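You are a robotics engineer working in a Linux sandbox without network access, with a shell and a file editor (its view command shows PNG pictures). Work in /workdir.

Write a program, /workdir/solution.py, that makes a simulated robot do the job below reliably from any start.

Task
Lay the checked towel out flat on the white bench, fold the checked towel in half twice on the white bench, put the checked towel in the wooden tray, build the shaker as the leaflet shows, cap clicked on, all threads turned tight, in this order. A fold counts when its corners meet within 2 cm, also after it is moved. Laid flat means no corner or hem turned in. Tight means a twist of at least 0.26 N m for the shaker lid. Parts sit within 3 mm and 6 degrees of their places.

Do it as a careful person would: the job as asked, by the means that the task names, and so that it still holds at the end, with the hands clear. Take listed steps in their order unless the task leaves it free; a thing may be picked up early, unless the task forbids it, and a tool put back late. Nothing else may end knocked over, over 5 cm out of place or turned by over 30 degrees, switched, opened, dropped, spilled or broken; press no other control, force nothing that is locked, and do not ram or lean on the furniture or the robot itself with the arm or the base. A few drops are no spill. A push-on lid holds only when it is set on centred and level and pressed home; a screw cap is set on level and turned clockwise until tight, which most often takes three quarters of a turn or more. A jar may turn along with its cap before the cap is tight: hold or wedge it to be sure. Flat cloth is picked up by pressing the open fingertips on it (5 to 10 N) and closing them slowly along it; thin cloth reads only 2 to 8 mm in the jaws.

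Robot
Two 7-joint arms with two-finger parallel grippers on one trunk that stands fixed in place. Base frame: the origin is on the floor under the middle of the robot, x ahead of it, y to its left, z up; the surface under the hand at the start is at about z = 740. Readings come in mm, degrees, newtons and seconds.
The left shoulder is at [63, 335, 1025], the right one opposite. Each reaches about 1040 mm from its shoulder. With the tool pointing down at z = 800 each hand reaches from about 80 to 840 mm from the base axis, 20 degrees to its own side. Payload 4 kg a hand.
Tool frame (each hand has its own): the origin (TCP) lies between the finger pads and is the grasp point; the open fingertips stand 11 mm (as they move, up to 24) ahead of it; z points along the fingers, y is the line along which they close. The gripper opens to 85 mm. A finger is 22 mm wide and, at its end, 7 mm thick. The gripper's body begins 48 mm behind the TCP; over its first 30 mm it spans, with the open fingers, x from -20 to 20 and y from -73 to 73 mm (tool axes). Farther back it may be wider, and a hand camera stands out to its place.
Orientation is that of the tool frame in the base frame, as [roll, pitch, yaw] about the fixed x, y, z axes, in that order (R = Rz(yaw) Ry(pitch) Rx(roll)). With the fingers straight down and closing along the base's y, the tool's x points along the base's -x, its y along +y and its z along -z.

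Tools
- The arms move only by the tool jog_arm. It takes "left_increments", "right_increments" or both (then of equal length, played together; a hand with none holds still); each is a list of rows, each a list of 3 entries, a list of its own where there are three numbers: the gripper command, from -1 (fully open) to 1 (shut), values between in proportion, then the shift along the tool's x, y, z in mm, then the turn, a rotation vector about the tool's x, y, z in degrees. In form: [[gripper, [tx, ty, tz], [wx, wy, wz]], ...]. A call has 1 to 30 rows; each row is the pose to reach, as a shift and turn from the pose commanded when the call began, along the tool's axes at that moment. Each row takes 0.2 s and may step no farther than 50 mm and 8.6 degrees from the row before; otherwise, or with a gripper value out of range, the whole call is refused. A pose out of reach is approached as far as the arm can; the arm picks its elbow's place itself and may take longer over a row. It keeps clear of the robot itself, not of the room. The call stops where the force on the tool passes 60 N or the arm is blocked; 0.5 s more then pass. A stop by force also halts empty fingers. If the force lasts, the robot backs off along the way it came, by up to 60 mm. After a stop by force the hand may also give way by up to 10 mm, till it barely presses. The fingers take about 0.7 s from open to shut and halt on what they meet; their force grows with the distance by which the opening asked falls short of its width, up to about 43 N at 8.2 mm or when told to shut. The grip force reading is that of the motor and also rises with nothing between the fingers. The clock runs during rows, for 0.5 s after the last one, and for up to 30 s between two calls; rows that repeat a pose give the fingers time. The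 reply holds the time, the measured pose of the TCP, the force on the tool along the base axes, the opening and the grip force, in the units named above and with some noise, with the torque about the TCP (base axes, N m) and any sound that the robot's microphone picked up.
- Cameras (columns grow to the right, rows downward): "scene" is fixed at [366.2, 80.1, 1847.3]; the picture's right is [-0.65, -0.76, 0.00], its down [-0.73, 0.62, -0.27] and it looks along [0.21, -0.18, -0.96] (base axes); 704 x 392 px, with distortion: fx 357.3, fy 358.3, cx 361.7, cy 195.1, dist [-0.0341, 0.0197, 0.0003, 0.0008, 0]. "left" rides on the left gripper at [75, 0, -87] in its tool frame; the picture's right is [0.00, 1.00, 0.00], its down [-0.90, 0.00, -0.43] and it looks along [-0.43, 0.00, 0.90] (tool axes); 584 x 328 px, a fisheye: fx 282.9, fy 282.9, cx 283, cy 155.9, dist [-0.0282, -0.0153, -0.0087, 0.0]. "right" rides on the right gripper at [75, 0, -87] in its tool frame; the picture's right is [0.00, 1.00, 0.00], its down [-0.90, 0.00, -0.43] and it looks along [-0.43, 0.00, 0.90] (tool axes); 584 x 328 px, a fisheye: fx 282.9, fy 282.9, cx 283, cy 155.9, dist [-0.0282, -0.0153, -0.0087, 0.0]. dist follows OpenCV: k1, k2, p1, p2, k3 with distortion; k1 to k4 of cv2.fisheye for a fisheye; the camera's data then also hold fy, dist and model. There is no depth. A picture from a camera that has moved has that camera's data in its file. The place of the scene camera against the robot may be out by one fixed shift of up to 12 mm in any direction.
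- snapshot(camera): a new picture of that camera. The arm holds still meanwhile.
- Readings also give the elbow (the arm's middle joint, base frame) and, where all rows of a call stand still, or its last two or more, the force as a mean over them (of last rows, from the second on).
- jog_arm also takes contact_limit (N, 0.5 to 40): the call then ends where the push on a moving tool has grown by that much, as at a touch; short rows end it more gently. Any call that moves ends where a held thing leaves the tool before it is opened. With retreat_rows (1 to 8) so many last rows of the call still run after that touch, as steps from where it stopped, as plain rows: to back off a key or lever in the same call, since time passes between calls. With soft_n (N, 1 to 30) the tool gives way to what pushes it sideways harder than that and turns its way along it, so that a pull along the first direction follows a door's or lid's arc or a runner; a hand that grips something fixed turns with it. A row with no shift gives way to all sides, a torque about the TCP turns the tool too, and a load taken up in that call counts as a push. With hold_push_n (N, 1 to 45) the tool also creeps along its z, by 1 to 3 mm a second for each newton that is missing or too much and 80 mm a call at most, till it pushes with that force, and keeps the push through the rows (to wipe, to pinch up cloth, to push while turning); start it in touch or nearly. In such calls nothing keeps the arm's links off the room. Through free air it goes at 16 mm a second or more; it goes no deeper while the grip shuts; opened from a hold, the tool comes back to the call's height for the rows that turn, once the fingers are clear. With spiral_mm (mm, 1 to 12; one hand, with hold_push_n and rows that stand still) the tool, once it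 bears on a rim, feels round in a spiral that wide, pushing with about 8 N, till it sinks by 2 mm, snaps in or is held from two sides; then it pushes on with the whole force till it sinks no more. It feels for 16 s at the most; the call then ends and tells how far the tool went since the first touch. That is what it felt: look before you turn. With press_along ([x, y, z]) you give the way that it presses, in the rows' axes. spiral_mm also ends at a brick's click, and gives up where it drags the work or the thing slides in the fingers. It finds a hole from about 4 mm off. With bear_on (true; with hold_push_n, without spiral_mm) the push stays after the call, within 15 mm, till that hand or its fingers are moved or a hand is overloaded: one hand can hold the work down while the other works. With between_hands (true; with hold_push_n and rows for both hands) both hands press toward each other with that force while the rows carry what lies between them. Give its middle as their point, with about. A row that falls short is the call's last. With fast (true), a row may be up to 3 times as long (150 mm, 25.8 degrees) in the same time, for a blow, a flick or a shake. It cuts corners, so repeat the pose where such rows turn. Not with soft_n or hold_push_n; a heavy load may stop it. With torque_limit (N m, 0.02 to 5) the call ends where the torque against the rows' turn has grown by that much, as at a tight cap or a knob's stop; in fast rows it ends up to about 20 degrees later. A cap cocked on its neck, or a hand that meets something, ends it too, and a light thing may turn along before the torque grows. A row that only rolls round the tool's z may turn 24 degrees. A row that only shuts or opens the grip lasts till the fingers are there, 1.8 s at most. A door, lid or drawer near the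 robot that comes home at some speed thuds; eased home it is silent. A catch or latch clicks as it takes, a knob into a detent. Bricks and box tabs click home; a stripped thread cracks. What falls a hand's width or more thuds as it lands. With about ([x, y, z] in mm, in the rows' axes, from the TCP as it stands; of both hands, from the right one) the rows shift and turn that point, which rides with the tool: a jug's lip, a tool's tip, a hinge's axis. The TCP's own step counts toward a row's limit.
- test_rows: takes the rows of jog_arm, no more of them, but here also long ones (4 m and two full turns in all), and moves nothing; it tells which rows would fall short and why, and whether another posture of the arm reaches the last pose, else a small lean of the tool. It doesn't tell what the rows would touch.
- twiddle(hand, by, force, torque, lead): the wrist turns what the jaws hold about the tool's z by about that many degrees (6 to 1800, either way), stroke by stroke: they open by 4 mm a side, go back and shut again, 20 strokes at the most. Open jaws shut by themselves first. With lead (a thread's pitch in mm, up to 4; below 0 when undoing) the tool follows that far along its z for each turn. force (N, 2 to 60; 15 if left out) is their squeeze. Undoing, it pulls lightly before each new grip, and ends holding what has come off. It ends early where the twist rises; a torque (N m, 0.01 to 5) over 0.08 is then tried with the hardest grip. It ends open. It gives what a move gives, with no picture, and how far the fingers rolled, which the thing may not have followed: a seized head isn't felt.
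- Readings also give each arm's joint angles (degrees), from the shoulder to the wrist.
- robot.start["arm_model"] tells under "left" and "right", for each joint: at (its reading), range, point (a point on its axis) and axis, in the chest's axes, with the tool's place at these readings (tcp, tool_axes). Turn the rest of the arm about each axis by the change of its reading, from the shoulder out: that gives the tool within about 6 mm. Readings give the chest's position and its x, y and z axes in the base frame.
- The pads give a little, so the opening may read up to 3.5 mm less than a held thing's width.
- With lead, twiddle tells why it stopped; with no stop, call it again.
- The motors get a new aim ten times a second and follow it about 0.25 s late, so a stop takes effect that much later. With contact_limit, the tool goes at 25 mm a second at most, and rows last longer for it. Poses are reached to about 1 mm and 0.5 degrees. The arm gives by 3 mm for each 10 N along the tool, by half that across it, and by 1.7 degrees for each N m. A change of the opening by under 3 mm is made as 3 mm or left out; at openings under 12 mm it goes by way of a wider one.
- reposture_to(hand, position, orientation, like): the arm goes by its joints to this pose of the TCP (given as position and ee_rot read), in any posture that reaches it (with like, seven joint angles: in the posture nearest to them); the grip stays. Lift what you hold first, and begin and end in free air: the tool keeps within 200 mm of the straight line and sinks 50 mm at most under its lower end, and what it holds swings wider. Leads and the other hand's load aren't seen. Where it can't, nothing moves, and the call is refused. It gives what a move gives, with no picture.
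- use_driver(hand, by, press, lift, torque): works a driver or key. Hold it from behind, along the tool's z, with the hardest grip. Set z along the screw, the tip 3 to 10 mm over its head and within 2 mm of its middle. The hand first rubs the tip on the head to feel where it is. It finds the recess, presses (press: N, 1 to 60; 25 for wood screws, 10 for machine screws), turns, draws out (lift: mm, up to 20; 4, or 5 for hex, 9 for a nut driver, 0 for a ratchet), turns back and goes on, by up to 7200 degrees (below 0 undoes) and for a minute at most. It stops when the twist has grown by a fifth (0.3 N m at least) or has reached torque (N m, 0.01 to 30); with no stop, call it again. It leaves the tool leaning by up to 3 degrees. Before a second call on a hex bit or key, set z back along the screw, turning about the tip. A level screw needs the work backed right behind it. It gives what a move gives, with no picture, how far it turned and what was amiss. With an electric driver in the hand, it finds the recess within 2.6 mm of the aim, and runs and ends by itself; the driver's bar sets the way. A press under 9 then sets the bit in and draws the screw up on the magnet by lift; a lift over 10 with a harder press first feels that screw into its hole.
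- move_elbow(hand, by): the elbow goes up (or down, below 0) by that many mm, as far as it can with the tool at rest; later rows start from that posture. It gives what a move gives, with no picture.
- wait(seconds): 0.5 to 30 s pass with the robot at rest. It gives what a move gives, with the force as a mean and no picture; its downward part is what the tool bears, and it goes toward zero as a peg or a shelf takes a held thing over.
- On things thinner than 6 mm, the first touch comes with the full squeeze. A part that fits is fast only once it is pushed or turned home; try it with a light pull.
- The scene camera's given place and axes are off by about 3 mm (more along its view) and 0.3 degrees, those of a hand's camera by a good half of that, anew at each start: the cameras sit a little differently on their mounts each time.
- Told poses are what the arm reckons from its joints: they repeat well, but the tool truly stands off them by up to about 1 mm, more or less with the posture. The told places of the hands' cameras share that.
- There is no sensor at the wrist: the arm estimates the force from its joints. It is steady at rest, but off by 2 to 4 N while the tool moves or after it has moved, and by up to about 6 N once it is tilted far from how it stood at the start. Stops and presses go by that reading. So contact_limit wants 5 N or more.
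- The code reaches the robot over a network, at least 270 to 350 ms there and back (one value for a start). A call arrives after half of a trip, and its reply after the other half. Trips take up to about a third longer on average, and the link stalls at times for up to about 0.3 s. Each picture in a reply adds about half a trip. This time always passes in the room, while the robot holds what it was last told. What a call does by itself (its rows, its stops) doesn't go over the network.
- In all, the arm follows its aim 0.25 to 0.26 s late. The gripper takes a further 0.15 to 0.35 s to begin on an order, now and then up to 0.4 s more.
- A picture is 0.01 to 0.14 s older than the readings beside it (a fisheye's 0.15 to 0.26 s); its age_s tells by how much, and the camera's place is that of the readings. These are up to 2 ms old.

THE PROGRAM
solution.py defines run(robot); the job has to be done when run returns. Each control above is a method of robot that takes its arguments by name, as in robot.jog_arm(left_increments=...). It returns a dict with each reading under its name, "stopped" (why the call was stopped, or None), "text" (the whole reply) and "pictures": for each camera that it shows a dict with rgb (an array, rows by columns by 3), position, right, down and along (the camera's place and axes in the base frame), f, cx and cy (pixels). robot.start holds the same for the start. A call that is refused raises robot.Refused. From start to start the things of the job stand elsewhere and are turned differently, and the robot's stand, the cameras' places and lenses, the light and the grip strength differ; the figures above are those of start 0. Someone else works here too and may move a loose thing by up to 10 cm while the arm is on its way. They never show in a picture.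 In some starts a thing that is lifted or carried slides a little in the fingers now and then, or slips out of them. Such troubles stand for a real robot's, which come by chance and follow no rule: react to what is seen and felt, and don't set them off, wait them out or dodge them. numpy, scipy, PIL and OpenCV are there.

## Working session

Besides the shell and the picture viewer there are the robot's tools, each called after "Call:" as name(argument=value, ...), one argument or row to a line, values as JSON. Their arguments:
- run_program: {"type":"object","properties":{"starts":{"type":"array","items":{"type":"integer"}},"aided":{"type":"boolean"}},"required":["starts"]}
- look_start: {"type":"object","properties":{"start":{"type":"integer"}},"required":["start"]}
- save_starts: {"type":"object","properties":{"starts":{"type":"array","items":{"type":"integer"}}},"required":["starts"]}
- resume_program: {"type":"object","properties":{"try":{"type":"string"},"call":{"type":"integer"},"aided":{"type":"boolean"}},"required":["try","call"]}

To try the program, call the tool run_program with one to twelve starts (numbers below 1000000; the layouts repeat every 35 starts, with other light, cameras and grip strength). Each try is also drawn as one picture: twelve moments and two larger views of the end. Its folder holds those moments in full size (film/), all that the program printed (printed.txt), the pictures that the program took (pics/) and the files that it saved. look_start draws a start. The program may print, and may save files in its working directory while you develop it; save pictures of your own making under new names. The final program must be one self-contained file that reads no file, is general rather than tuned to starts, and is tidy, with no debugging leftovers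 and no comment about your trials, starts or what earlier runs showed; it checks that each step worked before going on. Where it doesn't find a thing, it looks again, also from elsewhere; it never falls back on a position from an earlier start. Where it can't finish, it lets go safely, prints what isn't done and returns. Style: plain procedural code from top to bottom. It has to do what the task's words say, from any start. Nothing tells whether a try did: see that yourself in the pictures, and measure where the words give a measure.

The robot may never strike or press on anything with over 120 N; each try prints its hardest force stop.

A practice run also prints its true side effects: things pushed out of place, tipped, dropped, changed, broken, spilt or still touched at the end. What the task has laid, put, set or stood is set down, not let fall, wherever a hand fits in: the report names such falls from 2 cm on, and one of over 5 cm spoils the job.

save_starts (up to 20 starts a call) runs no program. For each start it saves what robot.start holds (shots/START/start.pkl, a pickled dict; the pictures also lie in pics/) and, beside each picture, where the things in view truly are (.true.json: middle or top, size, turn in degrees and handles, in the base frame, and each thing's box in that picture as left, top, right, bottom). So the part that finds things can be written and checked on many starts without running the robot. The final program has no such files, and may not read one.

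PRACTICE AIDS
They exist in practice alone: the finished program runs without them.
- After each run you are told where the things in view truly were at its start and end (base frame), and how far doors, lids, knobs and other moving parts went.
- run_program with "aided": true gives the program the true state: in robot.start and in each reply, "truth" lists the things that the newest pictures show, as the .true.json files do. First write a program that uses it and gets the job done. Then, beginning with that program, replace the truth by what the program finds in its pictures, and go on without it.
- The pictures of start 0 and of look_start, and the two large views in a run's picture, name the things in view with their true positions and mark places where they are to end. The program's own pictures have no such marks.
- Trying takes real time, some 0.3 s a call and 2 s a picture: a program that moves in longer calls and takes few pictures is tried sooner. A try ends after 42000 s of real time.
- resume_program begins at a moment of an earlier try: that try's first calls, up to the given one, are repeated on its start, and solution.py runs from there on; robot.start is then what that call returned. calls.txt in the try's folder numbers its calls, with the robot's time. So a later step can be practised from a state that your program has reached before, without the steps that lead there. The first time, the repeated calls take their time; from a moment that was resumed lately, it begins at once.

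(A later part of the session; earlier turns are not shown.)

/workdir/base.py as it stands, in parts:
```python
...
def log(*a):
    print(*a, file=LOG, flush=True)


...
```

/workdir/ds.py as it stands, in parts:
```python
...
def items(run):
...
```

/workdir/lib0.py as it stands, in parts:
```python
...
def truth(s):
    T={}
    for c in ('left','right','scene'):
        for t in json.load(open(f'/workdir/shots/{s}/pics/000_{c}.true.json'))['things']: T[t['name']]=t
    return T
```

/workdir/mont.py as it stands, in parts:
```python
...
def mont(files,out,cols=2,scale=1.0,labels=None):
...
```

```bash
cd /workdir; cat sh.py; cat lib0.py mont.py sm2.py ov.py
```

```text
PART = {'wire mixing ball': (38, 38, 60, 6), 'strainer': (9, 39, 24, 22), 'carry ring': (60, 8, 80, 1), 'shaker lid': (60, 38, 80, 5), 'spout cap': (27, 20, 48, 6)}


def where(name, cam='right'):
    S['n'] += 1
    S['shot'] = S['robot'].snapshot(camera=cam)
    t = tru(name, S['shot'])
    seen = t is not None
    t = t or S.setdefault('known', {}).get(name) or tru(name, S['robot'].start)
    S.setdefault('known', {}).update({k['name']: k for k in S['shot']['truth']})
    log('   AT', S['n'], name, t['centre'], t['tilt'], t['yaw'], t['foot_top_z'], seen)
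    return t


def fly(h, p, r, g=None):
    p = np.array(p, float)
    if Rot.from_matrix(r @ rot(h).T).magnitude() > 0.9: repose(h, p, r)
    if g is not None or np.linalg.norm(p - pos(h)) > 5: move(h, p, r, g)


def jaws(h, g):
    play({h: [(pos(h), rot(h), g)]})


def sink(h, z, limit=6, step=2.5):
    move(h, np.r_[pos(h)[:2], z], step=step, contact_limit=limit)


def survey(o):
    fly('right', np.r_[o + [-190, -540], 1010], down(0), 85); where('shaker lid')
    p = np.r_[o + [-60, -580], 1010]
    fly('right', p, lean('right', p, 0, (0, -20, 0))); return where('shaker bottle')


def fetch(name, c, yaw, z=930):
    size, tall, g, low = PART[name]
    p = np.r_[c[:2], z]
    fly('right', p, lean('right', p, yaw), g)
    t = where(name); c = np.array(t['centre'][:2])
    if name == 'carry ring':
        loop = heading(t['yaw'] + 90)[:2]; c = c - 13.5 * loop; yaw = (t['yaw'] + 90 + 90) % 180 - 90
        yaw -= float(np.clip(yaw, -25, 25))
    foot = t['foot_top_z'][0] if t['tilt'] < 5 else 746
    p = np.r_[c, foot + low + tip_reach(size)]
    r = lean('right', p + 60 * UP, yaw)
    p -= (r[:, 2] + UP) * 10
    fly('right', np.r_[p[:2], max(pos('right')[2] - 40, 860)], r) if name == 'carry ring' else None
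    play({'right': line(pos('right'), rot('right'), p + 45 * UP, r, g) + line(p + 45 * UP, r, p, r, g, n=3) + [(p, r, g)]})
    jaws('right', 0)
    log('   GOT', name, gap('right'), pos('right') - p, force('right'))
    return p - np.r_[c, foot], r


def bring(to, z, r, top=960):
    p0 = pos('right'); p1 = np.r_[p0[:2], top]
    while np.linalg.norm(p1 - 309.5 * r[:, 2] - SHOULDER['right']) > 720: p1 -= 5 * heading(azimuth('right', p1))
    p2 = np.r_[to, top]
    play({'right': line(p0, rot('right'), p1, r, 0, 35) + line(p1, r, p2, r, 0, 35) + line(p2, r, np.r_[to, z], r, 0, 25) + [(np.r_[to, z], r, 0)]})
    if gap('right') < 3: raise RuntimeError('slipped')


def stage(name, off, r, at, yaw):
    bring(at + off[:2], 740 + off[2] + 14, r, 850 if at[0] > 0 and S.get('low') else 930)
    sink('right', 740 + off[2] - 6)
    jaws('right', PART[name][2])
    return fetch(name, at, yaw, 880)


def stand_bottle(o, W, t):
    for k in range(3):
        c = np.array(t['centre'])
        if t['tilt'] < 20: break
        m = np.array([math.sin(math.radians(t['tilt'])), 0, math.cos(math.radians(t['tilt']))])
        az = (t['yaw'] + 90 + 90) % 180 - 90
        m = rotz(az) @ m
        p = c + m * 12
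        over = np.r_[p[:2] - [20, 0], 950]
        fly('right', over, lean('right', over, az, (0, -12, 0)), 85); where('shaker bottle')
        want = t['tilt'] - 58
        for b in np.arange(want, -40, -1):
            r = rotz(az) @ rotv([0, b, 0]) @ down(0)
            if np.linalg.norm(p - 309.5 * r[:, 2] - SHOULDER['right']) < 716: break
        alpha = t['tilt'] - b
        log('   >> alpha', alpha, 'lean', b, 'az', az)
        p = p - r[:, 2] * 2
        move('right', p - r[:, 2] * 70, r); move('right', p, r, step=15); jaws('right', 0)
        move('right', p + [-25, 0, 90], step=20)
        if alpha < 76:
            r1 = rotv([0, -alpha, 0]) @ down(0); r1 = rotz(-10) @ r1
            z = 740 + 87
        else:
            r1 = rotv([0, 90 - alpha, 0]) @ down(0); z = 740 + 31
        at = np.array([max(W[0] + 60, 560), W[1]]) if alpha < 76 else np.array([min(W[0], 520), W[1] - 20])
        move('right', np.r_[at, 890], r1, step=30); snap('right')
        move('right', np.r_[at, z + 16], step=20); sink('right', z - 10)
        jaws('right', 85)
        move('right', pos('right') - rot('right')[:, 2] * 60 + 10 * UP, step=20)
        move('right', np.r_[pos('right')[:2], 1000]); move('right', np.r_[at + [10, 0], 1000], down(0))
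        t = where('shaker bottle')
    fly('right', np.r_[c[:2], 990], lean('right', np.r_[c[:2], 990], 0), 85)
    t = where('shaker bottle'); c = np.array(t['centre'][:2])
    move('right', np.r_[c, 925], down(0)); move('right', np.r_[c, 858], step=15); jaws('right', 0)
    off = pos('right')[2] - t['foot_top_z'][0]
    bring(W, 740 + off + 12, down(0), 915); sink('right', 740 + off - 6)
    jaws('right', 85)
    move('right', np.r_[W, 990], step=35)


def shaker(o):
    W = np.array([min(o[0] - 100, 580), o[1] - 320])
    a = -85
    r = rotv(heading(a - 90) * 60) @ down(a + 180)
    repose('left', np.r_[W + [0, 190], 930], r)
    stand_bottle(o, W, survey(o))
    where('shaker bottle')
    p = np.r_[W - heading(a)[:2] * 6, 803]
    move('left', p - r[:, 2] * 80, r, 85); move('left', p, r, step=15); jaws('left', 0); snap('left')
    W = np.array(where('shaker bottle')['centre'][:2])
    at = W + [-50, -115]
    known = lambda name: np.array((S['known'].get(name) or tru(name, S['robot'].start))['centre'])
    def away(name):
        jaws('right', PART[name][2] - 8); move('right', np.r_[W, 990], step=30); where(name)
    name = 'wire mixing ball'
    off, r = fetch(name, known(name), 0)
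    bring(W + off[:2], 892 + tip_reach(38), r, 940); snap('right'); away(name)
    name = 'strainer'
    off, r = fetch(name, known(name), 0)
    bring(W + off[:2], 896 + off[2], r, 910 + off[2]); snap('right'); sink('right', 864 + off[2]); log('   SEAT', name, pos('right')[2] - off[2]); away(name)
    name = 'carry ring'
    off, r = fetch(name, known(name), 0)
    bring(W + off[:2], 900 + off[2], r, 925 + off[2]); snap('right'); sink('right', 858 + off[2]); log('   SEAT', name, pos('right')[2] - off[2])
    if pos('right')[2] - off[2] > 880:
        play({'right': [(pos('right'), rot('right'), 0)] * 3}, hold_push_n=10, spiral_mm=5); log('   SEAT', name, pos('right')[2] - off[2]); sink('right', 858 + off[2]); log('   SEAT', name, pos('right')[2] - off[2])
    snap('right'); away(name)
    name = 'shaker lid'
    off, r = stage(name, *fetch(name, known(name), 0), at, 0)
    bring(W + off[:2], 900 + off[2], r, 918 + off[2]); snap('right'); sink('right', 872 + off[2]); log('   SEAT', name, pos('right')[2] - off[2])
    if pos('right')[2] - off[2] > 885:
        play({'right': [(pos('right'), rot('right'), 0)] * 3}, hold_push_n=10, spiral_mm=5); log('   SEAT', name, pos('right')[2] - off[2])
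    where(name)
    for k in range(3):
        note(S['robot'].twiddle(hand='right', by=1080, force=20, torque=0.42, lead=S['lead']), ['right', 'left'])
        where(name)
        if S['last']['stopped']: break
    S['right'] = 76; move('right', np.r_[W, 990], step=30); where(name)
    name = 'spout cap'
    off, r = stage(name, *fetch(name, known(name), 0), at, 0)
    bring(W + off[:2], 920 + off[2], r, 935 + off[2]); snap('right'); sink('right', 894 + off[2]); log('   SEAT', name, pos('right')[2] - off[2])
    play({'right': [(pos('right'), rot('right'), 0)] * 5}, hold_push_n=40, spiral_mm=5); log('   SEAT', name, pos('right')[2] - off[2])
    where(name); away(name)
    jaws('left', 85); move('left', pos('left') - rot('left')[:, 2] * 110); snap('left')


def shaker_only(robot):
    o = np.array(tru('white bench')['top'][:2]); S['lead'] = (3, 4)[which(robot) % 2]
    if joints("right")[1] < 0 or S["last"]["right_elbow"][1] < -450:
        note(S["robot"].move_elbow(hand="right", by=120), ["right"])
    repose('right', [450, -400, 1050], down(0))
    take({'left': (o + [-130, -300], -60, Z0)}, (58, 64))
    tc = np.array(tru('linen tray', robot.start)['top'][:2])
    sweep({'left': straight(np.r_[o + [-130, -300], 1120])}, 9)
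    sweep({'left': straight(np.r_[tc + [0, 60], 1120])}, 9)
    sweep({'left': straight(np.r_[tc + [0, 40], 830])}, 8)
    let_go(['left'], 50, 140)
    shaker(o)
import numpy as np,cv2,json,pickle
def project(p,X):
    X=np.asarray(X,float);d=X-np.asarray(p['position'])
    x=d@np.asarray(p['right']);y=d@np.asarray(p['down']);z=d@np.asarray(p['along'])
    k=p['dist']
    if p['model']=='fisheye':
        r=np.hypot(x,y)+1e-9;t=np.arctan2(r,z);td=t*(1+k[0]*t**2+k[1]*t**4+k[2]*t**6+k[3]*t**8)
        td=np.where(t>1.35,9,td)
        u=td*x/r;v=td*y/r
    else:
        a=x/z;b=y/z;r2=a*a+b*b;s=1+k[0]*r2+k[1]*r2**2+k[4]*r2**3
        u=a*s+2*k[2]*a*b+k[3]*(r2+2*a*a);v=b*s+k[2]*(r2+2*b*b)+2*k[3]*a*b
    return np.stack([p['cx']+p['f']*u,p['cy']+p['fy']*v],-1)
def ortho(p,x0,x1,y0,y1,z,s=1.0):
    xs=np.arange(x1,x0,-s);ys=np.arange(y1,y0,-s)
    X,Y=np.meshgrid(xs,ys,indexing='ij')
    uv=project(p,np.stack([X,Y,np.full_like(X,z)],-1)).astype(np.float32)
    return cv2.remap(p['rgb'],uv[...,0],uv[...,1],cv2.INTER_CUBIC)
def loadpic(f):
    p=json.load(open(f[:-4]+'.json'));p['rgb']=cv2.imread(f)[...,::-1].copy()
    for k in('position','right','down','along'):p[k]=np.array(p[k])
    return p
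def truth(s):
    T={}
    for c in ('left','right','scene'):
        for t in json.load(open(f'/workdir/shots/{s}/pics/000_{c}.true.json'))['things']: T[t['name']]=t
    return T
import sys,cv2,numpy as np
def mont(files,out,cols=2,scale=1.0,labels=None):
    ims=[cv2.imread(f) if isinstance(f,str) else f for f in files]
    ims=[cv2.resize(i,None,fx=scale,fy=scale,interpolation=cv2.INTER_CUBIC if scale>1 else cv2.INTER_AREA) for i in ims]
    h=max(i.shape[0] for i in ims);w=max(i.shape[1] for i in ims)
    rows=(len(ims)+cols-1)//cols
    M=np.zeros((rows*h,cols*w,3),np.uint8)
    for k,i in enumerate(ims):
        r,c=divmod(k,cols);M[r*h:r*h+i.shape[0],c*w:c*w+i.shape[1]]=i
        if labels: cv2.putText(M,str(labels[k]),(c*w+4,r*h+16),0,0.5,(0,255,255),1)
    cv2.imwrite(out,M)
if __name__=='__main__':
    out=sys.argv[1];cols=int(sys.argv[2]);sc=float(sys.argv[3]);fs=sys.argv[4:]
    mont(fs,out,cols,sc,[f[-32:] for f in fs])
import sys,re,json,numpy as np,itertools
for run in sys.argv[1:]:
    print('==',run[-9:],end=' ')
    for l in open(run+'/log.txt'):
        m=re.match(r'\s+TW (.*) (\d+) (\[\[.*\]\]) (\S+) (\S+)',l)
        if m:
            T=np.array(json.loads(m[3]));d=lambda i,j,n=2:','.join('%d'%v for v in(T[i]-T[j])[:n])
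            if m[1]=='flat': print('flat',m[4],*['%d'%np.linalg.norm(T[i]-T[j]) for i,j in((0,1),(3,2),(0,3),(1,2))],end='; ')
            elif m[1] in('f1',): print('f1 AD',d(0,3),'BC',d(1,2),end='')
            elif m[1] in('c shut',): print('\n  ',m[1],'AD',d(0,3,3),'z',T[0][2],'AB',d(0,1),'BC',d(1,2),end='')
            elif m[1] in('f2 laid','f2 open','f2 far free','f2 pinned','f2','t pinned','t pinched','t laid','stowed'): print('\n  ',m[1],'A-C',d(0,2,3),'D-C',d(3,2,3),'B-C',d(1,2),'max %d'%max(np.linalg.norm(a-b) for a,b in itertools.combinations(T,2)),end='')
        elif 'NIP scoop' in l or 'NIP corner' in l: print(' [',*l.split()[1:3],']',end='')
        elif re.search('>> (base|RL seen|inx|span)',l): print(' ',l.split()[1],*[round(float(x)) for x in re.findall(r'-?\d+\.\d*',l)],end='')
        elif re.search('stopped|meet|Refus|Error',l): print('\n    !!',l.strip()[-90:],end='')
    print()
import sys,glob,cv2,re,json,numpy as np,os
from lib0 import *
from mont import mont
def tws(run):
    out=[];k=0
    for l in open(run+'/log.txt'):
        m=re.match(r'\s+TW (.*) (\d+) (\[\[.*\]\]) (\S+) (\S+)',l)
        if m: out.append((m[1],int(m[2]),np.array(json.loads(m[3])),float(m[4])))
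    return out
def both(fl,fr,x0,x1,y0,y1,s,z=742):
    a=ortho(loadpic(fl),x0,x1,y0,y1,z,s);b=ortho(loadpic(fr),x0,x1,y0,y1,z,s)
    h=a.shape[1]//2
    a[:,h:]=b[:,h:]
    return a[...,::-1].copy()
def pairs(run):
    fs=sorted(glob.glob(run+'/pics/*.png'))[3:]
    names=[l for l in open(run+'/log.txt') if ' snap ' in l or l.strip().startswith(('TW','AT '))]
    return [(fs[i-1],fs[i]) for i,l in enumerate(names) if re.match(r'TW (start|l1|flat|f1) \d+ ',l.strip())]
def pairs0(run):
    fs=sorted(glob.glob(run+'/pics/*.png'));o=[]
    for a,b in zip(fs,fs[1:]):
        if a.endswith('left.png') and b.endswith('right.png') and int(os.path.basename(b)[:3])==int(os.path.basename(a)[:3])+1: o.append((a,b))
    return o
if __name__=='__main__':
    tag=sys.argv[1];ims=[];lab=[]
    for run in sys.argv[2:]:
        T=[t for t in tws(run) if t[0] in('start','l1','flat','f1')]
        for t,(a,b) in zip(T,pairs(run)):
            if t[0]!=tag: continue
            c=t[2].mean(0);s=1.2
            x1=c[0]+280;y1=c[1]+220
            im=both(a,b,c[0]-280,x1,c[1]-220,y1,s)
            for n,p in zip('ABCD',t[2]):
                q=(int((y1-p[1])/s),int((x1-p[0])/s));cv2.circle(im,q,4,(0,0,255),1);cv2.putText(im,n,(q[0]+5,q[1]),0,0.5,(0,0,255),1)
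            ims.append(im);lab.append(run[-9:]+' %.2f'%t[3])
    mont(ims,'/tmp/m.png',3,1.0,lab)
```

View /workdir/start0/pics/000_scene.png

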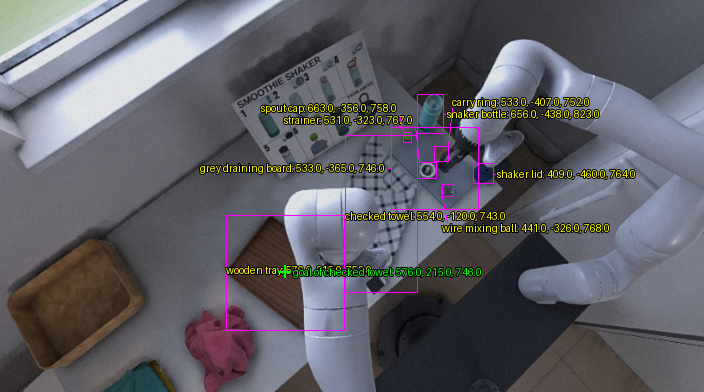

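```bash
cd /workdir; ls runs | tail -50; python3 sm2.py runs/029_start{20,0,9,24} | cut -c1-220; cat vt2.py vt3.py vt4.py vt5.py vt6.py vt1.py
```

```text
025_start24
025_start27
025_start7
025_start9
026_start0
026_start1
026_start11
026_start12
026_start14
026_start17
026_start2
026_start20
026_start24
026_start27
026_start7
026_start9
027_start13
027_start16
027_start18
027_start21
027_start29
027_start3
027_start30
027_start34
027_start4
027_start8
028_start0
028_start1
028_start11
028_start12
028_start14
028_start16
028_start17
028_start20
028_start22
028_start24
028_start27
028_start9
029_start0
029_start1
029_start11
029_start12
029_start14
029_start16
029_start17
029_start20
029_start22
029_start24
029_start27
029_start9
== 9_start20 flat 0.99 311 314 449 427; f1 AD -1,10 BC -3,8 [ corner 3.2 ]
   c shut AD 3,2,2 z 775 AB -9,291 BC 0,6  inx 7  RL -7 10 [ scoop 2.0 ]  span 195 192 20 -8  base 10 7 2 1 230 -17
   f2 laid A-C 4,29,30 D-C 4,30,26 B-C 0,5 max 41
   f2 far free A-C 2,29,31 D-C 2,31,26 B-C 0,5 max 42
    !! rm can: row 13 (row 13: the arm would meet the other arm; short by 3.0 mm and 0.0 degrees)
   f2 open A-C 2,9,2 D-C 1,12,2 B-C 0,5 max 12
    !! arm can: row 1 (row 1: the arm would meet the other arm; short by 19.0 mm and 7.0 degrees)
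    !! arm can: row 3 (row 3: the arm would meet the other arm; short by 24.0 mm and 0.0 degrees)
   f2 A-C 0,11,1 D-C -1,14,0 B-C 1,6 max 14
   t pinned A-C 0,11,1 D-C -1,14,0 B-C 1,6 max 14 [ corner 12.5 ]
   t pinched A-C -1,12,1 D-C -2,14,0 B-C 0,5 max 14
   t laid A-C -1,15,2 D-C -3,11,0 B-C 1,3 max 15
   stowed A-C -1,16,2 D-C -4,11,0 B-C 1,3 max 16
== 29_start0 flat 1.0 307 315 454 431; f1 AD 3,8 BC -3,8 [ corner 2.7 ]
   c shut AD 6,2,1 z 767 AB -15,287 BC 0,7  inx 21  RL -17 9 [ scoop 2.1 ]  span 184 181 16 -4  base 2 -1 4 0 229 -18
   f2 laid A-C 1,40,32 D-C -5,42,27 B-C 0,7 max 51
   f2 open A-C 6,26,9 D-C -6,25,2 B-C 0,7 max 28
   f2 pinned A-C 6,26,1 D-C -6,25,-1 B-C 0,7 max 26
   f2 far free A-C 6,26,1 D-C -6,25,-1 B-C 0,7 max 26
   f2 A-C 6,27,7 D-C -6,25,1 B-C 0,7 max 28
   t pinned A-C 6,27,7 D-C -6,25,1 B-C 0,6 max 28 [ corner 4.4 ]
   t pinched A-C 6,29,7 D-C -5,26,1 B-C 0,6 max 30
   t laid A-C 0,40,5 D-C -11,31,-1 B-C 0,3 max 40
   stowed A-C -1,40,6 D-C -11,31,0 B-C 0,3 max 40
== 29_start9 flat 0.98 310 312 429 449; f1 AD -1,6 BC -1,6 [ corner 3.1 ]
   c shut AD 9,-17,-29 z 749 AB -6,265 BC 0,9  inx 17  RL -33 19 [ scoop 0.0 ] [ scoop 0.0 ] [ scoop 0.0 ]  span 199 197 4 30  base 10 64 13 -60
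   f2 laid A-C -6,21,110 D-C -15,4,136 B-C 2,8 max 138
   f2 open A-C -31,26,139 D-C -31,8,127 B-C 2,10 max 144
   f2 pinned A-C -3,23,125 D-C -6,14,104 B-C 10,21 max 134
   f2 far free A-C -3,23,125 D-C -6,14,104 B-C 8,21 max 134
   f2 A-C -32,15,132 D-C -29,8,116 B-C 0,11 max 136
   t pinned A-C -29,21,140 D-C -27,9,125 B-C 0,11 max 144 [ corner 2.7 ]
   t pinched A-C -28,11,124 D-C -25,12,115 B-C -1,9 max 127
   t laid A-C 83,126,24 D-C 91,109,34 B-C -5,1 max 154
   stowed A-C 83,126,24 D-C 91,110,34 B-C -5,1 max 154
== 9_start24 flat 1.0 307 315 451 441; f1 AD 6,5 BC -2,7 [ corner 2.8 ]
   c shut AD 7,-12,-26 z 753 AB 3,269 BC 0,7  inx 5  RL -18 13
    !!  10 (right hand): the held thing left the tool; the commanded pose is now the measured one
    !! w 2 (right hand): the held thing left the tool; the commanded pose is now the measured one [ scoop 1.7 ]  span 188 181 26 -4  base -20 12 6 -2 228 -35
   f2 laid A-C 15,42,24 D-C 6,26,45 B-C -1,6 max 52
   f2 open A-C -1,21,18 D-C -1,7,0 B-C -1,6 max 27
   f2 pinned A-C 2,15,2 D-C 0,7,0 B-C -1,6 max 15
   f2 far free A-C 2,15,2 D-C 0,7,0 B-C -1,6 max 15
   f2 A-C -5,15,9 D-C 0,7,0 B-C -1,6 max 18
   t pinned A-C -7,15,7 D-C -1,7,0 B-C -1,6 max 17 [ corner 14.3 ]
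   t pinched A-C -11,18,6 D-C -1,7,0 B-C -1,6 max 21
   t laid A-C -10,22,9 D-C -1,4,1 B-C -5,2 max 25
   stowed A-C -10,21,9 D-C -1,4,1 B-C -5,2 max 24
from vt1 import *
import time,warnings;warnings.simplefilter('ignore')
for run in sorted(glob.glob('runs/027_start*')):
    I=[d for d in items(run) if d['name']]
    if not I: continue
    s=I[0]['s'];T=truth(s);o=np.array(T['white bench']['top'][:2])
    ok=lambda P:(P[...,0]>o[0]-350)&(P[...,1]>o[1]-695)&(P[...,0]<o[0]+100)
    for k,d in enumerate(I):
        if d['name']=='shaker bottle':
            ps=[prepared(pic(x),min(85,x['gap'])) for x in ([I[k-1],d] if k<3 else [d])]
            t0=time.time();r=bottle_pose(ps,o+[-100,-500],300,ok)
            print(s,k,d['c'],d['tilt'],d['yaw'],'->',r and (np.round(r[0]-d['c'],1),round(r[1]),round(r[2]),round(r[3],2)),'%.1fs'%(time.time()-t0))
        if d['name']=='carry ring' and d['c'][2]<790:
            p=prepared(pic(d),d['gap']);c=spot(p,'ring',d['c'][:2],60)[0];print('  loop',loop_heading(p,c,752),d['yaw']+90)
from vt1 import *
import time,warnings;warnings.simplefilter('ignore')
def P(run,tag):
    ps,d=pair(run,tag)
    if ps is None: return None,None
    ps=[prepared(p,85) for p in ps]
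    for p in ps: p['free']=p['free']|(np.indices(p['free'].shape)[0]<215)&(abs(np.indices(p['free'].shape)[1]-p['cx'])<265)
    return ps,d
if __name__=='__main__':
  for run in sorted(glob.glob('runs/02[69]_start*')):
    s=int(run.split('start')[-1]);T=truth(s);o=np.array(T['white bench']['top'][:2]);edge=o[0]-350
    print(run[5:],end=' ')
    ps,d=P(run,'start');t0=time.time()
    O=towel_outline(ps,o+[-130,-325],330);A=d['T'][0][:2]
    print('out',np.round(O.mean(0)-A),np.round([O[:,0].min()-A[0],O[:,0].max()-A[0],O[:,1].min()-A[1],O[:,1].max()-A[1]]),end=' ')
    e=front_edge(ps,o[1]-325,O[:,0].min()-150,O[:,0].min()+25);print('edge',e and round(e-edge,1),end=' ')
    ps,d=P(run,'l1')
    e=front_edge(ps,o[1]-325,edge-60,edge+25);print(e and round(e-edge,1),end=' ')
    f=leaflet_foot(ps,o[1]-315,edge+385,edge+560);m=re.search(r'>> foot (\S+)',open(run+'/log.txt').read())
    print('foot %.0f'%(min(f(o[1]-315+156),f(o[1]-315-156))-o[0]-float(m[1])),end=' ')
    t=tray_pose(ps,o+[-100,0],edge);tt=T['linen tray'];print('tray',t and (np.round(t[0]-tt['top'][:2]),round(t[1]-tt['yaw']-90),round(float(t[2]),2)),'%.1fs'%(time.time()-t0))
from vt3 import *
out=[]
for s in range(35):
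    T=truth(s);o=np.array(T['white bench']['top'][:2]);edge=o[0]-350;tt=T['linen tray']
    ps=[prepared(loadpic(f'shots/{s}/pics/000_{c}.png'),85) for c in('left','right')]
    O=towel_outline(ps,np.array([550,-100]),450);A=np.array(T['checked towel']['own_corners'][0][:2])
    t=tray_pose(ps,o+[-100,0],edge)
    print(s,O is not None and np.round(O.mean(0)-A-[200,-150]),'tray',t and (np.round(t[0]-tt['top'][:2]),round(t[1]-tt['yaw']-90),round(float(t[2]),2)),end=' | ' if s%2==0 else '\n')
print()
for run in sorted(glob.glob('runs/029_start*')):
    s=int(run.split('start')[-1]);T=truth(s);o=np.array(T['white bench']['top'][:2]);edge=o[0]-350;tt=T['linen tray']
    I=[d for d in items(run) if d['tag']=='f2']
    if not I: continue
    t=tray_pose([prepared(pic(I[0]),60)],np.array(tt['top'][:2]),edge)
    print(s,t and (np.round(t[0]-tt['top'][:2]),round(t[1]-tt['yaw']-90),round(float(t[2]),2)))
from vt3 import *
for run in sorted(glob.glob('runs/02[345689]_start*')):
    s=int(run.split('start')[-1]);T=truth(s);o=np.array(T['white bench']['top'][:2]);edge=o[0]-350
    ps,d=P(run,'l1')
    if ps is None: continue
    L=lattice(ps,743);A,B=d['T'][:2,:2];a,u,w=check_at(L,0,7);b,u2,w2=check_at(L,0,0)
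    t=run[5:].replace('start','')+' l1 %d '%len(L)+str(np.round(np.r_[a+34*u+5*w-A,b+34*u2-32*w2-B]).astype(int))+' '+''.join('%d'%min(9,v//4) for v in hem_reach(ps,L,0,1))
    ps,d=P(run,'flat')
    if ps is not None:
        L=lattice(ps,742);A,B,C,D=d['T'][:,:2]
        rows=''.join(str(sum(k[0]==i for k in L)) for i in range(12))
        t+=' | %.2f '%d['open']+rows+' '+''.join('%d'%min(9,v//4) for v in hem_reach(ps,L,0,1))+' %d %d'%((check_at(L,5,7)[0]-(A+D)/2)[0],(check_at(L,5,0)[0]-(B+C)/2)[0])+' z %d %d'%(d['T'][0,2]-740,d['T'][1,2]-740)
    print(t)
from vt3 import *
for run in sorted(glob.glob('runs/02[4689]_start*')):
    s=int(run.split('start')[-1]);T=truth(s);o=np.array(T['white bench']['top'][:2]);edge=o[0]-350
    ps,d=P(run,'f1')
    if ps is None: continue
    L=lattice(ps,746);A,B,C,D=d['T'][:,:2]
    a,u,w=check_at(L,5,7);b,u2,w2=check_at(L,5,0)
    print(run[5:].replace('start',''),''.join(str(sum(k[0]==i for k in L)) for i in range(7)),''.join(str(sum(k[1]==i for k in L)) for i in range(8)),np.round(np.r_[a-22*u+5*w-D,b-22*u2-32*w2-C]).astype(int),end='  |  ' if hash(run)%2 else '\n')
from ds import *
import math
exec(open('base.py').read().replace('open("log.txt", "w")','None'))
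from scipy.optimize import minimize
UP=np.array([0,0,1.])
def heading(deg): return np.array([math.cos(math.radians(deg)), math.sin(math.radians(deg)), 0.0])
unit=lambda v:np.array(v,float)/np.linalg.norm(v)
exec(open('eyes.py').read());exec(open('eyes2.py').read());balanced=prepared
N={'wire mixing ball':'ball','strainer':'strainer','carry ring':'ring','shaker lid':'lid','spout cap':'cap'}
def cen(n,t):
    c=np.array(t['centre'][:2],float)
    if n=='ring': a=math.radians(t['yaw']+90);c=c-13.5*np.array([math.cos(a),math.sin(a)])
    return c
if __name__=='__main__':
  for run in sorted(glob.glob('runs/027_start*')):
    I=[d for d in items(run) if d['name']]
    if not I: continue
    s=I[0]['s'];T=truth(s);o=np.array(T['white bench']['top'][:2])
    ok=lambda P:(P[...,0]>o[0]-350)&(P[...,1]>o[1]-695)&(P[...,1]<o[1]-380)&(P[...,0]<o[0]+110)
    print(s,end=' ')
    for full,n in N.items():
        r=[spot(balanced(pic(d),d['gap']),n,o+[-120,-560],260,allowed=ok) for d in I[:2]]
        e=[(np.linalg.norm(p-cen(n,T[full])),q) for p,q in r]
        print(n,'%d/%.1f %d/%.1f'%(*e[0],*e[1]),end=' | ')
    print();print('    ',end='')
    for d in I[2:]:
        if d['name'] in N and d['c'][2]<790 and d['gap']>20:
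            n=N[d['name']];c=cen(n,dict(centre=d['c'],yaw=d['yaw']))
            p=balanced(pic(d),d['gap'])
            if np.linalg.norm(p['position'][:2]-c)>110: continue
            q,sc=spot(p,n,c,100,foot=max(d['ft'][0],740) if d['tilt']<5 else 745,allowed=lambda P:(P[...,0]>o[0]-350)&(P[...,1]>o[1]-695))
            print(n,np.round(q-c,1),'%.1f'%sc,end=' ')
    print()
```

```bash
cd /workdir; cat > /tmp/q1.py <<'E'
import sys,glob,re,json,numpy as np
sys.path.insert(0,'/workdir')
from lib0 import truth
from scipy.spatial.transform import Rotation as Rot
for run in sorted(glob.glob('runs/02[89]_start*')):
    s=int(run.split('start')[-1]);o=np.array(truth(s)['white bench']['top'][:2]);edge=o[0]-350
    TW={};P={};last={}
    for l in open(run+'/log.txt'):
        m=re.match(r'\d+ t \S+ w\d+ (\w) (\[.*?\]) (\[.*?\]) .* gap (\S+)',l)
        if m:
            p=np.array(json.loads(m[2]));r=Rot.from_euler('xyz',json.loads(m[3]),degrees=True).as_matrix();last[m[1]]=(p+24*r[:,2],float(m[4]))
        m=re.match(r'\s+TW (.*) (\d+) (\[\[.*\]\]) (\S+) (\S+)',l)
        if m and m[1] not in TW: TW[m[1]]=np.array(json.loads(m[3]));P[m[1]]=dict(last)
    t=run[5:].replace('start','')+' '
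    if 'f1' in TW:
        T=TW['f1'];t+='hang A %d D %d B %d C %d z %s '%(edge-T[0,0],edge-T[3,0],edge-T[1,0],edge-T[2,0],(T[:,2]-740).tolist())
    if 'f2 top' in TW and 'f2 laid' in TW: t+='slide %s '%(TW['f2 laid'][2]-TW['f2 top'][2])[:2]
    if 'f2' in TW: t+='off %s '%(TW['f2'][[0,3],1]-TW['f2'][2,1])
    if 't pinched' in TW and 't pinned' in TW:
        t+='tip-C %s gap %.1f'%(np.round(P['t pinched']['l'][0]-TW['t pinned'][2])[:2],P['t pinched']['l'][1])
        if 'stowed' in TW: t+=' end %s'%(TW['stowed'][[0,3],1]-TW['stowed'][2,1])
    print(t)
print()
N={'wire mixing ball':'ball','strainer':'str','carry ring':'ring','shaker lid':'lid','spout cap':'cap','shaker bottle':'bot'}
for s in range(35):
    T=truth(s);o=np.array(T['white bench']['top'][:2])
    print(s,o.astype(int),' '.join('%s %d,%d'%(n,*(np.array(T[k]['centre'][:2])-o)) for k,n in N.items() if k in T and (T[k]['centre'][1]-o[1]>-545 or n=='bot')))
E
python3 /tmp/q1.py
```

```text
028_0 hang A 26 D 26 B -21 C -26 z [-13, 2, 4, -8] 
028_1 hang A 28 D 28 B -34 C -32 z [-7, 10, 3, -5] 
028_11 hang A 27 D 29 B -22 C -26 z [-11, 1, 2, -7] 
028_12 hang A 30 D 28 B -22 C -24 z [-10, 7, 8, -7] 
028_14 hang A 27 D 29 B -24 C -24 z [-14, 10, 7, -10] 
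028_16 hang A 27 D 29 B -23 C -27 z [-12, 1, 2, -2] 
028_17 hang A 27 D 28 B -32 C -32 z [-11, 9, 4, -7] 
028_20 hang A 27 D 27 B -32 C -35 z [-9, 10, 14, -3] 
028_22 hang A 28 D 27 B -24 C -25 z [-7, 4, 10, -5] 
028_24 hang A 30 D 29 B -21 C -25 z [-10, 6, 10, -8] 
028_27 hang A 30 D 28 B -35 C -34 z [-8, 1, 1, -5] 
028_9 hang A 25 D 24 B -1 C -23 z [-18, 12, 1, -13] 
029_0 hang A 23 D 26 B 7 C 4 z [-19, 3, 5, -14] slide [ -4 -27] off [27 25] tip-C [126. 139.] gap 4.4 end [40 31]
029_1 hang A 28 D 27 B -8 C -12 z [-14, 3, 3, -11] slide [  4 -22] off [35 18] tip-C [ 85. 137.] gap 3.5 end [56 41]
029_11 hang A 27 D 27 B 9 C 7 z [-14, 1, 2, -12] slide [ -9 -32] off [82 74] tip-C [124. 160.] gap 2.0 end [100 105]
029_12 hang A 27 D 26 B 2 C 1 z [-15, 4, 6, -12] slide [-18 -15] off [22 16] tip-C [123. 140.] gap 2.3 end [84 75]
029_14 hang A 25 D 25 B 17 C 15 z [-17, -3, -1, -14] slide [  3 -19] off [16 19] tip-C [122. 114.] gap 4.4 end [34 15]
029_16 hang A 25 D 26 B 12 C 11 z [-19, 5, 7, -14] slide [ 10 149] off [158 161] tip-C [179.  -7.] gap 0.0
029_17 hang A 26 D 27 B -10 C -14 z [-14, 4, 5, -10] slide [  0 -13] off [9 7] tip-C [103. 124.] gap 4.5 end [41 32]
029_20 hang A 28 D 27 B 2 C -1 z [-14, 4, 4, -11] slide [ -2 -18] off [11 14] tip-C [126. 126.] gap 12.5 end [16 11]
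029_22 hang A 23 D -5 B 22 C -57 z [-61, -28, 1, 5] slide [ 2 -3] off [13  1] tip-C [61. 78.] gap 0.0 end [13  1]
029_24 hang A 20 D 26 B 3 C 1 z [-20, 3, 5, -13] slide [  0 -20] off [15  7] tip-C [130. 118.] gap 14.3 end [21  4]
029_27 hang A 29 D 29 B -23 C -25 z [-11, 4, 6, -9] slide [ 0 -9] off [6 2] tip-C [101. 126.] gap 3.2 end [30 25]
029_9 hang A 26 D 25 B 6 C 5 z [-17, 1, 2, -13] slide [7 6] off [15  8] tip-C [ 87. 126.] gap 2.7 end [126 110]

0 [680 210] ball -239,-536 str -149,-533 bot -24,-648
1 [730 210] ball -260,-528 str -170,-528 bot -80,-608
2 [730 110] ball -260,-528 str -170,-528 bot -62,-626
3 [730 210] ball -260,-528 str -170,-528 cap -269,-453 bot -41,-631
4 [680 210] str -170,-528 bot 59,-580
5 [730 160] ball -329,-536 str -170,-528 bot -80,-608
6 [680 210] ball -236,-461 str -157,-539 cap -72,-537 bot -27,-646
7 [680 210] ball -294,-542 str -177,-529 cap -92,-530 bot -62,-599
8 [730 210] ball -231,-544 bot 43,-634
9 [630 110] ball -251,-525 str -161,-525 cap -76,-525 bot -29,-617
10 [630 210] ball -260,-528 str -170,-528 bot -61,-609
11 [630 110] str -170,-528 bot -80,-561
12 [680 210] str -163,-531 bot 12,-578
13 [630 210] ball -260,-528 bot 77,-647
14 [630 210] ball -260,-528 str -170,-528 bot 51,-663
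15 [730 160] str -170,-528 cap -85,-528 bot -80,-608
16 [680 160] ball -261,-528 str -171,-527 bot -45,-629
17 [580 110] ball -265,-534 cap 48,-534 bot -85,-615
18 [730 260] ball -262,-429 str -168,-540 cap -83,-540 bot 18,-597
19 [680 160] ball -289,-447 cap -85,-528 bot -80,-608
20 [580 160] str -182,-535 bot 57,-613
21 [680 160] str -191,-544 bot 16,-605
22 [680 160] ball -260,-528 cap -206,-543 bot -80,-608
23 [680 110] ball -260,-528 str -170,-528 cap -332,-541 bot -47,-628
24 [630 160] ball -260,-528 bot -80,-608
25 [730 160] str -170,-528 bot -69,-559
26 [730 160] ball -258,-525 str -168,-525 bot -83,-551
27 [730 260] ball -266,-535 str -176,-532 bot -84,-609
28 [680 160] ball -244,-531 str -155,-536 bot -38,-651
29 [730 260] ball -302,-540 str -170,-528 bot 59,-568
30 [580 210] ball -259,-443 str 4,-530 bot -81,-628
31 [680 160] ball -260,-528 str -170,-528 bot -41,-615
32 [730 260] str -176,-537 bot -84,-615
33 [730 110] ball -260,-528 str -170,-528 bot 61,-546
34 [730 260] ball -260,-528 str -170,-528 bot -53,-591
```

```bash
cd /workdir; python3 sm2.py runs/029_start{17,27,1,14} | grep -E "==|  f2 A|  t |stowed" | cut -c1-150; python3 - <<'E'
from ds import *
fs=[];lab=[]
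for s in (17,27,20):
    I=items('runs/029_start%d'%s)
    for d in I:
        if d['tag'] in('t pinned','t pinched','t laid','stowed'): fs.append(d['f']);lab.append('%d %s'%(s,d['tag']))
mont(fs,'/tmp/m.png',4,0.8,lab)
E
```

```text
== 9_start17 flat 1.0 300 317 452 435; f1 AD 1,9 BC -4,12 [ corner 2.7 ]
   f2 A-C 10,9,7 D-C 2,7,1 B-C 1,5 max 15
   t pinned A-C 10,9,8 D-C 2,7,1 B-C 1,5 max 15 [ corner 4.5 ]
   t pinched A-C 7,19,8 D-C 2,11,1 B-C 1,5 max 21
   t laid A-C -7,42,6 D-C -8,33,-1 B-C 0,3 max 43
   stowed A-C -7,41,6 D-C -8,32,-1 B-C 1,2 max 42
== 9_start27 flat 1.0 298 316 456 447; f1 AD 0,5 BC -2,9 [ corner 12.8 ]
   f2 A-C 1,6,2 D-C -2,2,0 B-C 4,4 max 7
   t pinned A-C 1,7,2 D-C -2,2,0 B-C 4,4 max 7 [ corner 3.2 ]
   t pinched A-C -2,15,2 D-C -3,7,1 B-C 4,3 max 15
   t laid A-C -9,32,0 D-C -8,25,-3 B-C 1,-1 max 34
   stowed A-C -9,30,-1 D-C -8,25,-2 B-C 1,0 max 31
== 29_start1 flat 0.96 302 315 446 430; f1 AD -1,10 BC -4,9 [ corner 2.8 ]
   f2 A-C -8,35,18 D-C -15,18,0 B-C -1,2 max 40
   t pinned A-C -9,35,18 D-C -16,18,0 B-C -2,2 max 40 [ corner 3.5 ]
   t pinched A-C -11,36,17 D-C -15,19,0 B-C -1,2 max 41
   t laid A-C 2,54,8 D-C -3,40,-7 B-C 1,-2 max 56
   stowed A-C 1,56,11 D-C -3,41,-4 B-C 2,-2 max 59
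== 9_start14 flat 1.0 309 315 453 449; f1 AD 0,9 BC -2,10 [ corner 2.8 ]
   f2 A-C -10,16,2 D-C -10,19,1 B-C -2,3 max 21
   t pinned A-C -12,14,2 D-C -10,19,0 B-C -2,3 max 21 [ corner 4.4 ]
   t pinched A-C -12,18,3 D-C -10,19,1 B-C -1,3 max 21
   t laid A-C -18,35,2 D-C -13,16,2 B-C -3,1 max 39
   stowed A-C -18,34,2 D-C -13,15,2 B-C -3,0 max 38
```

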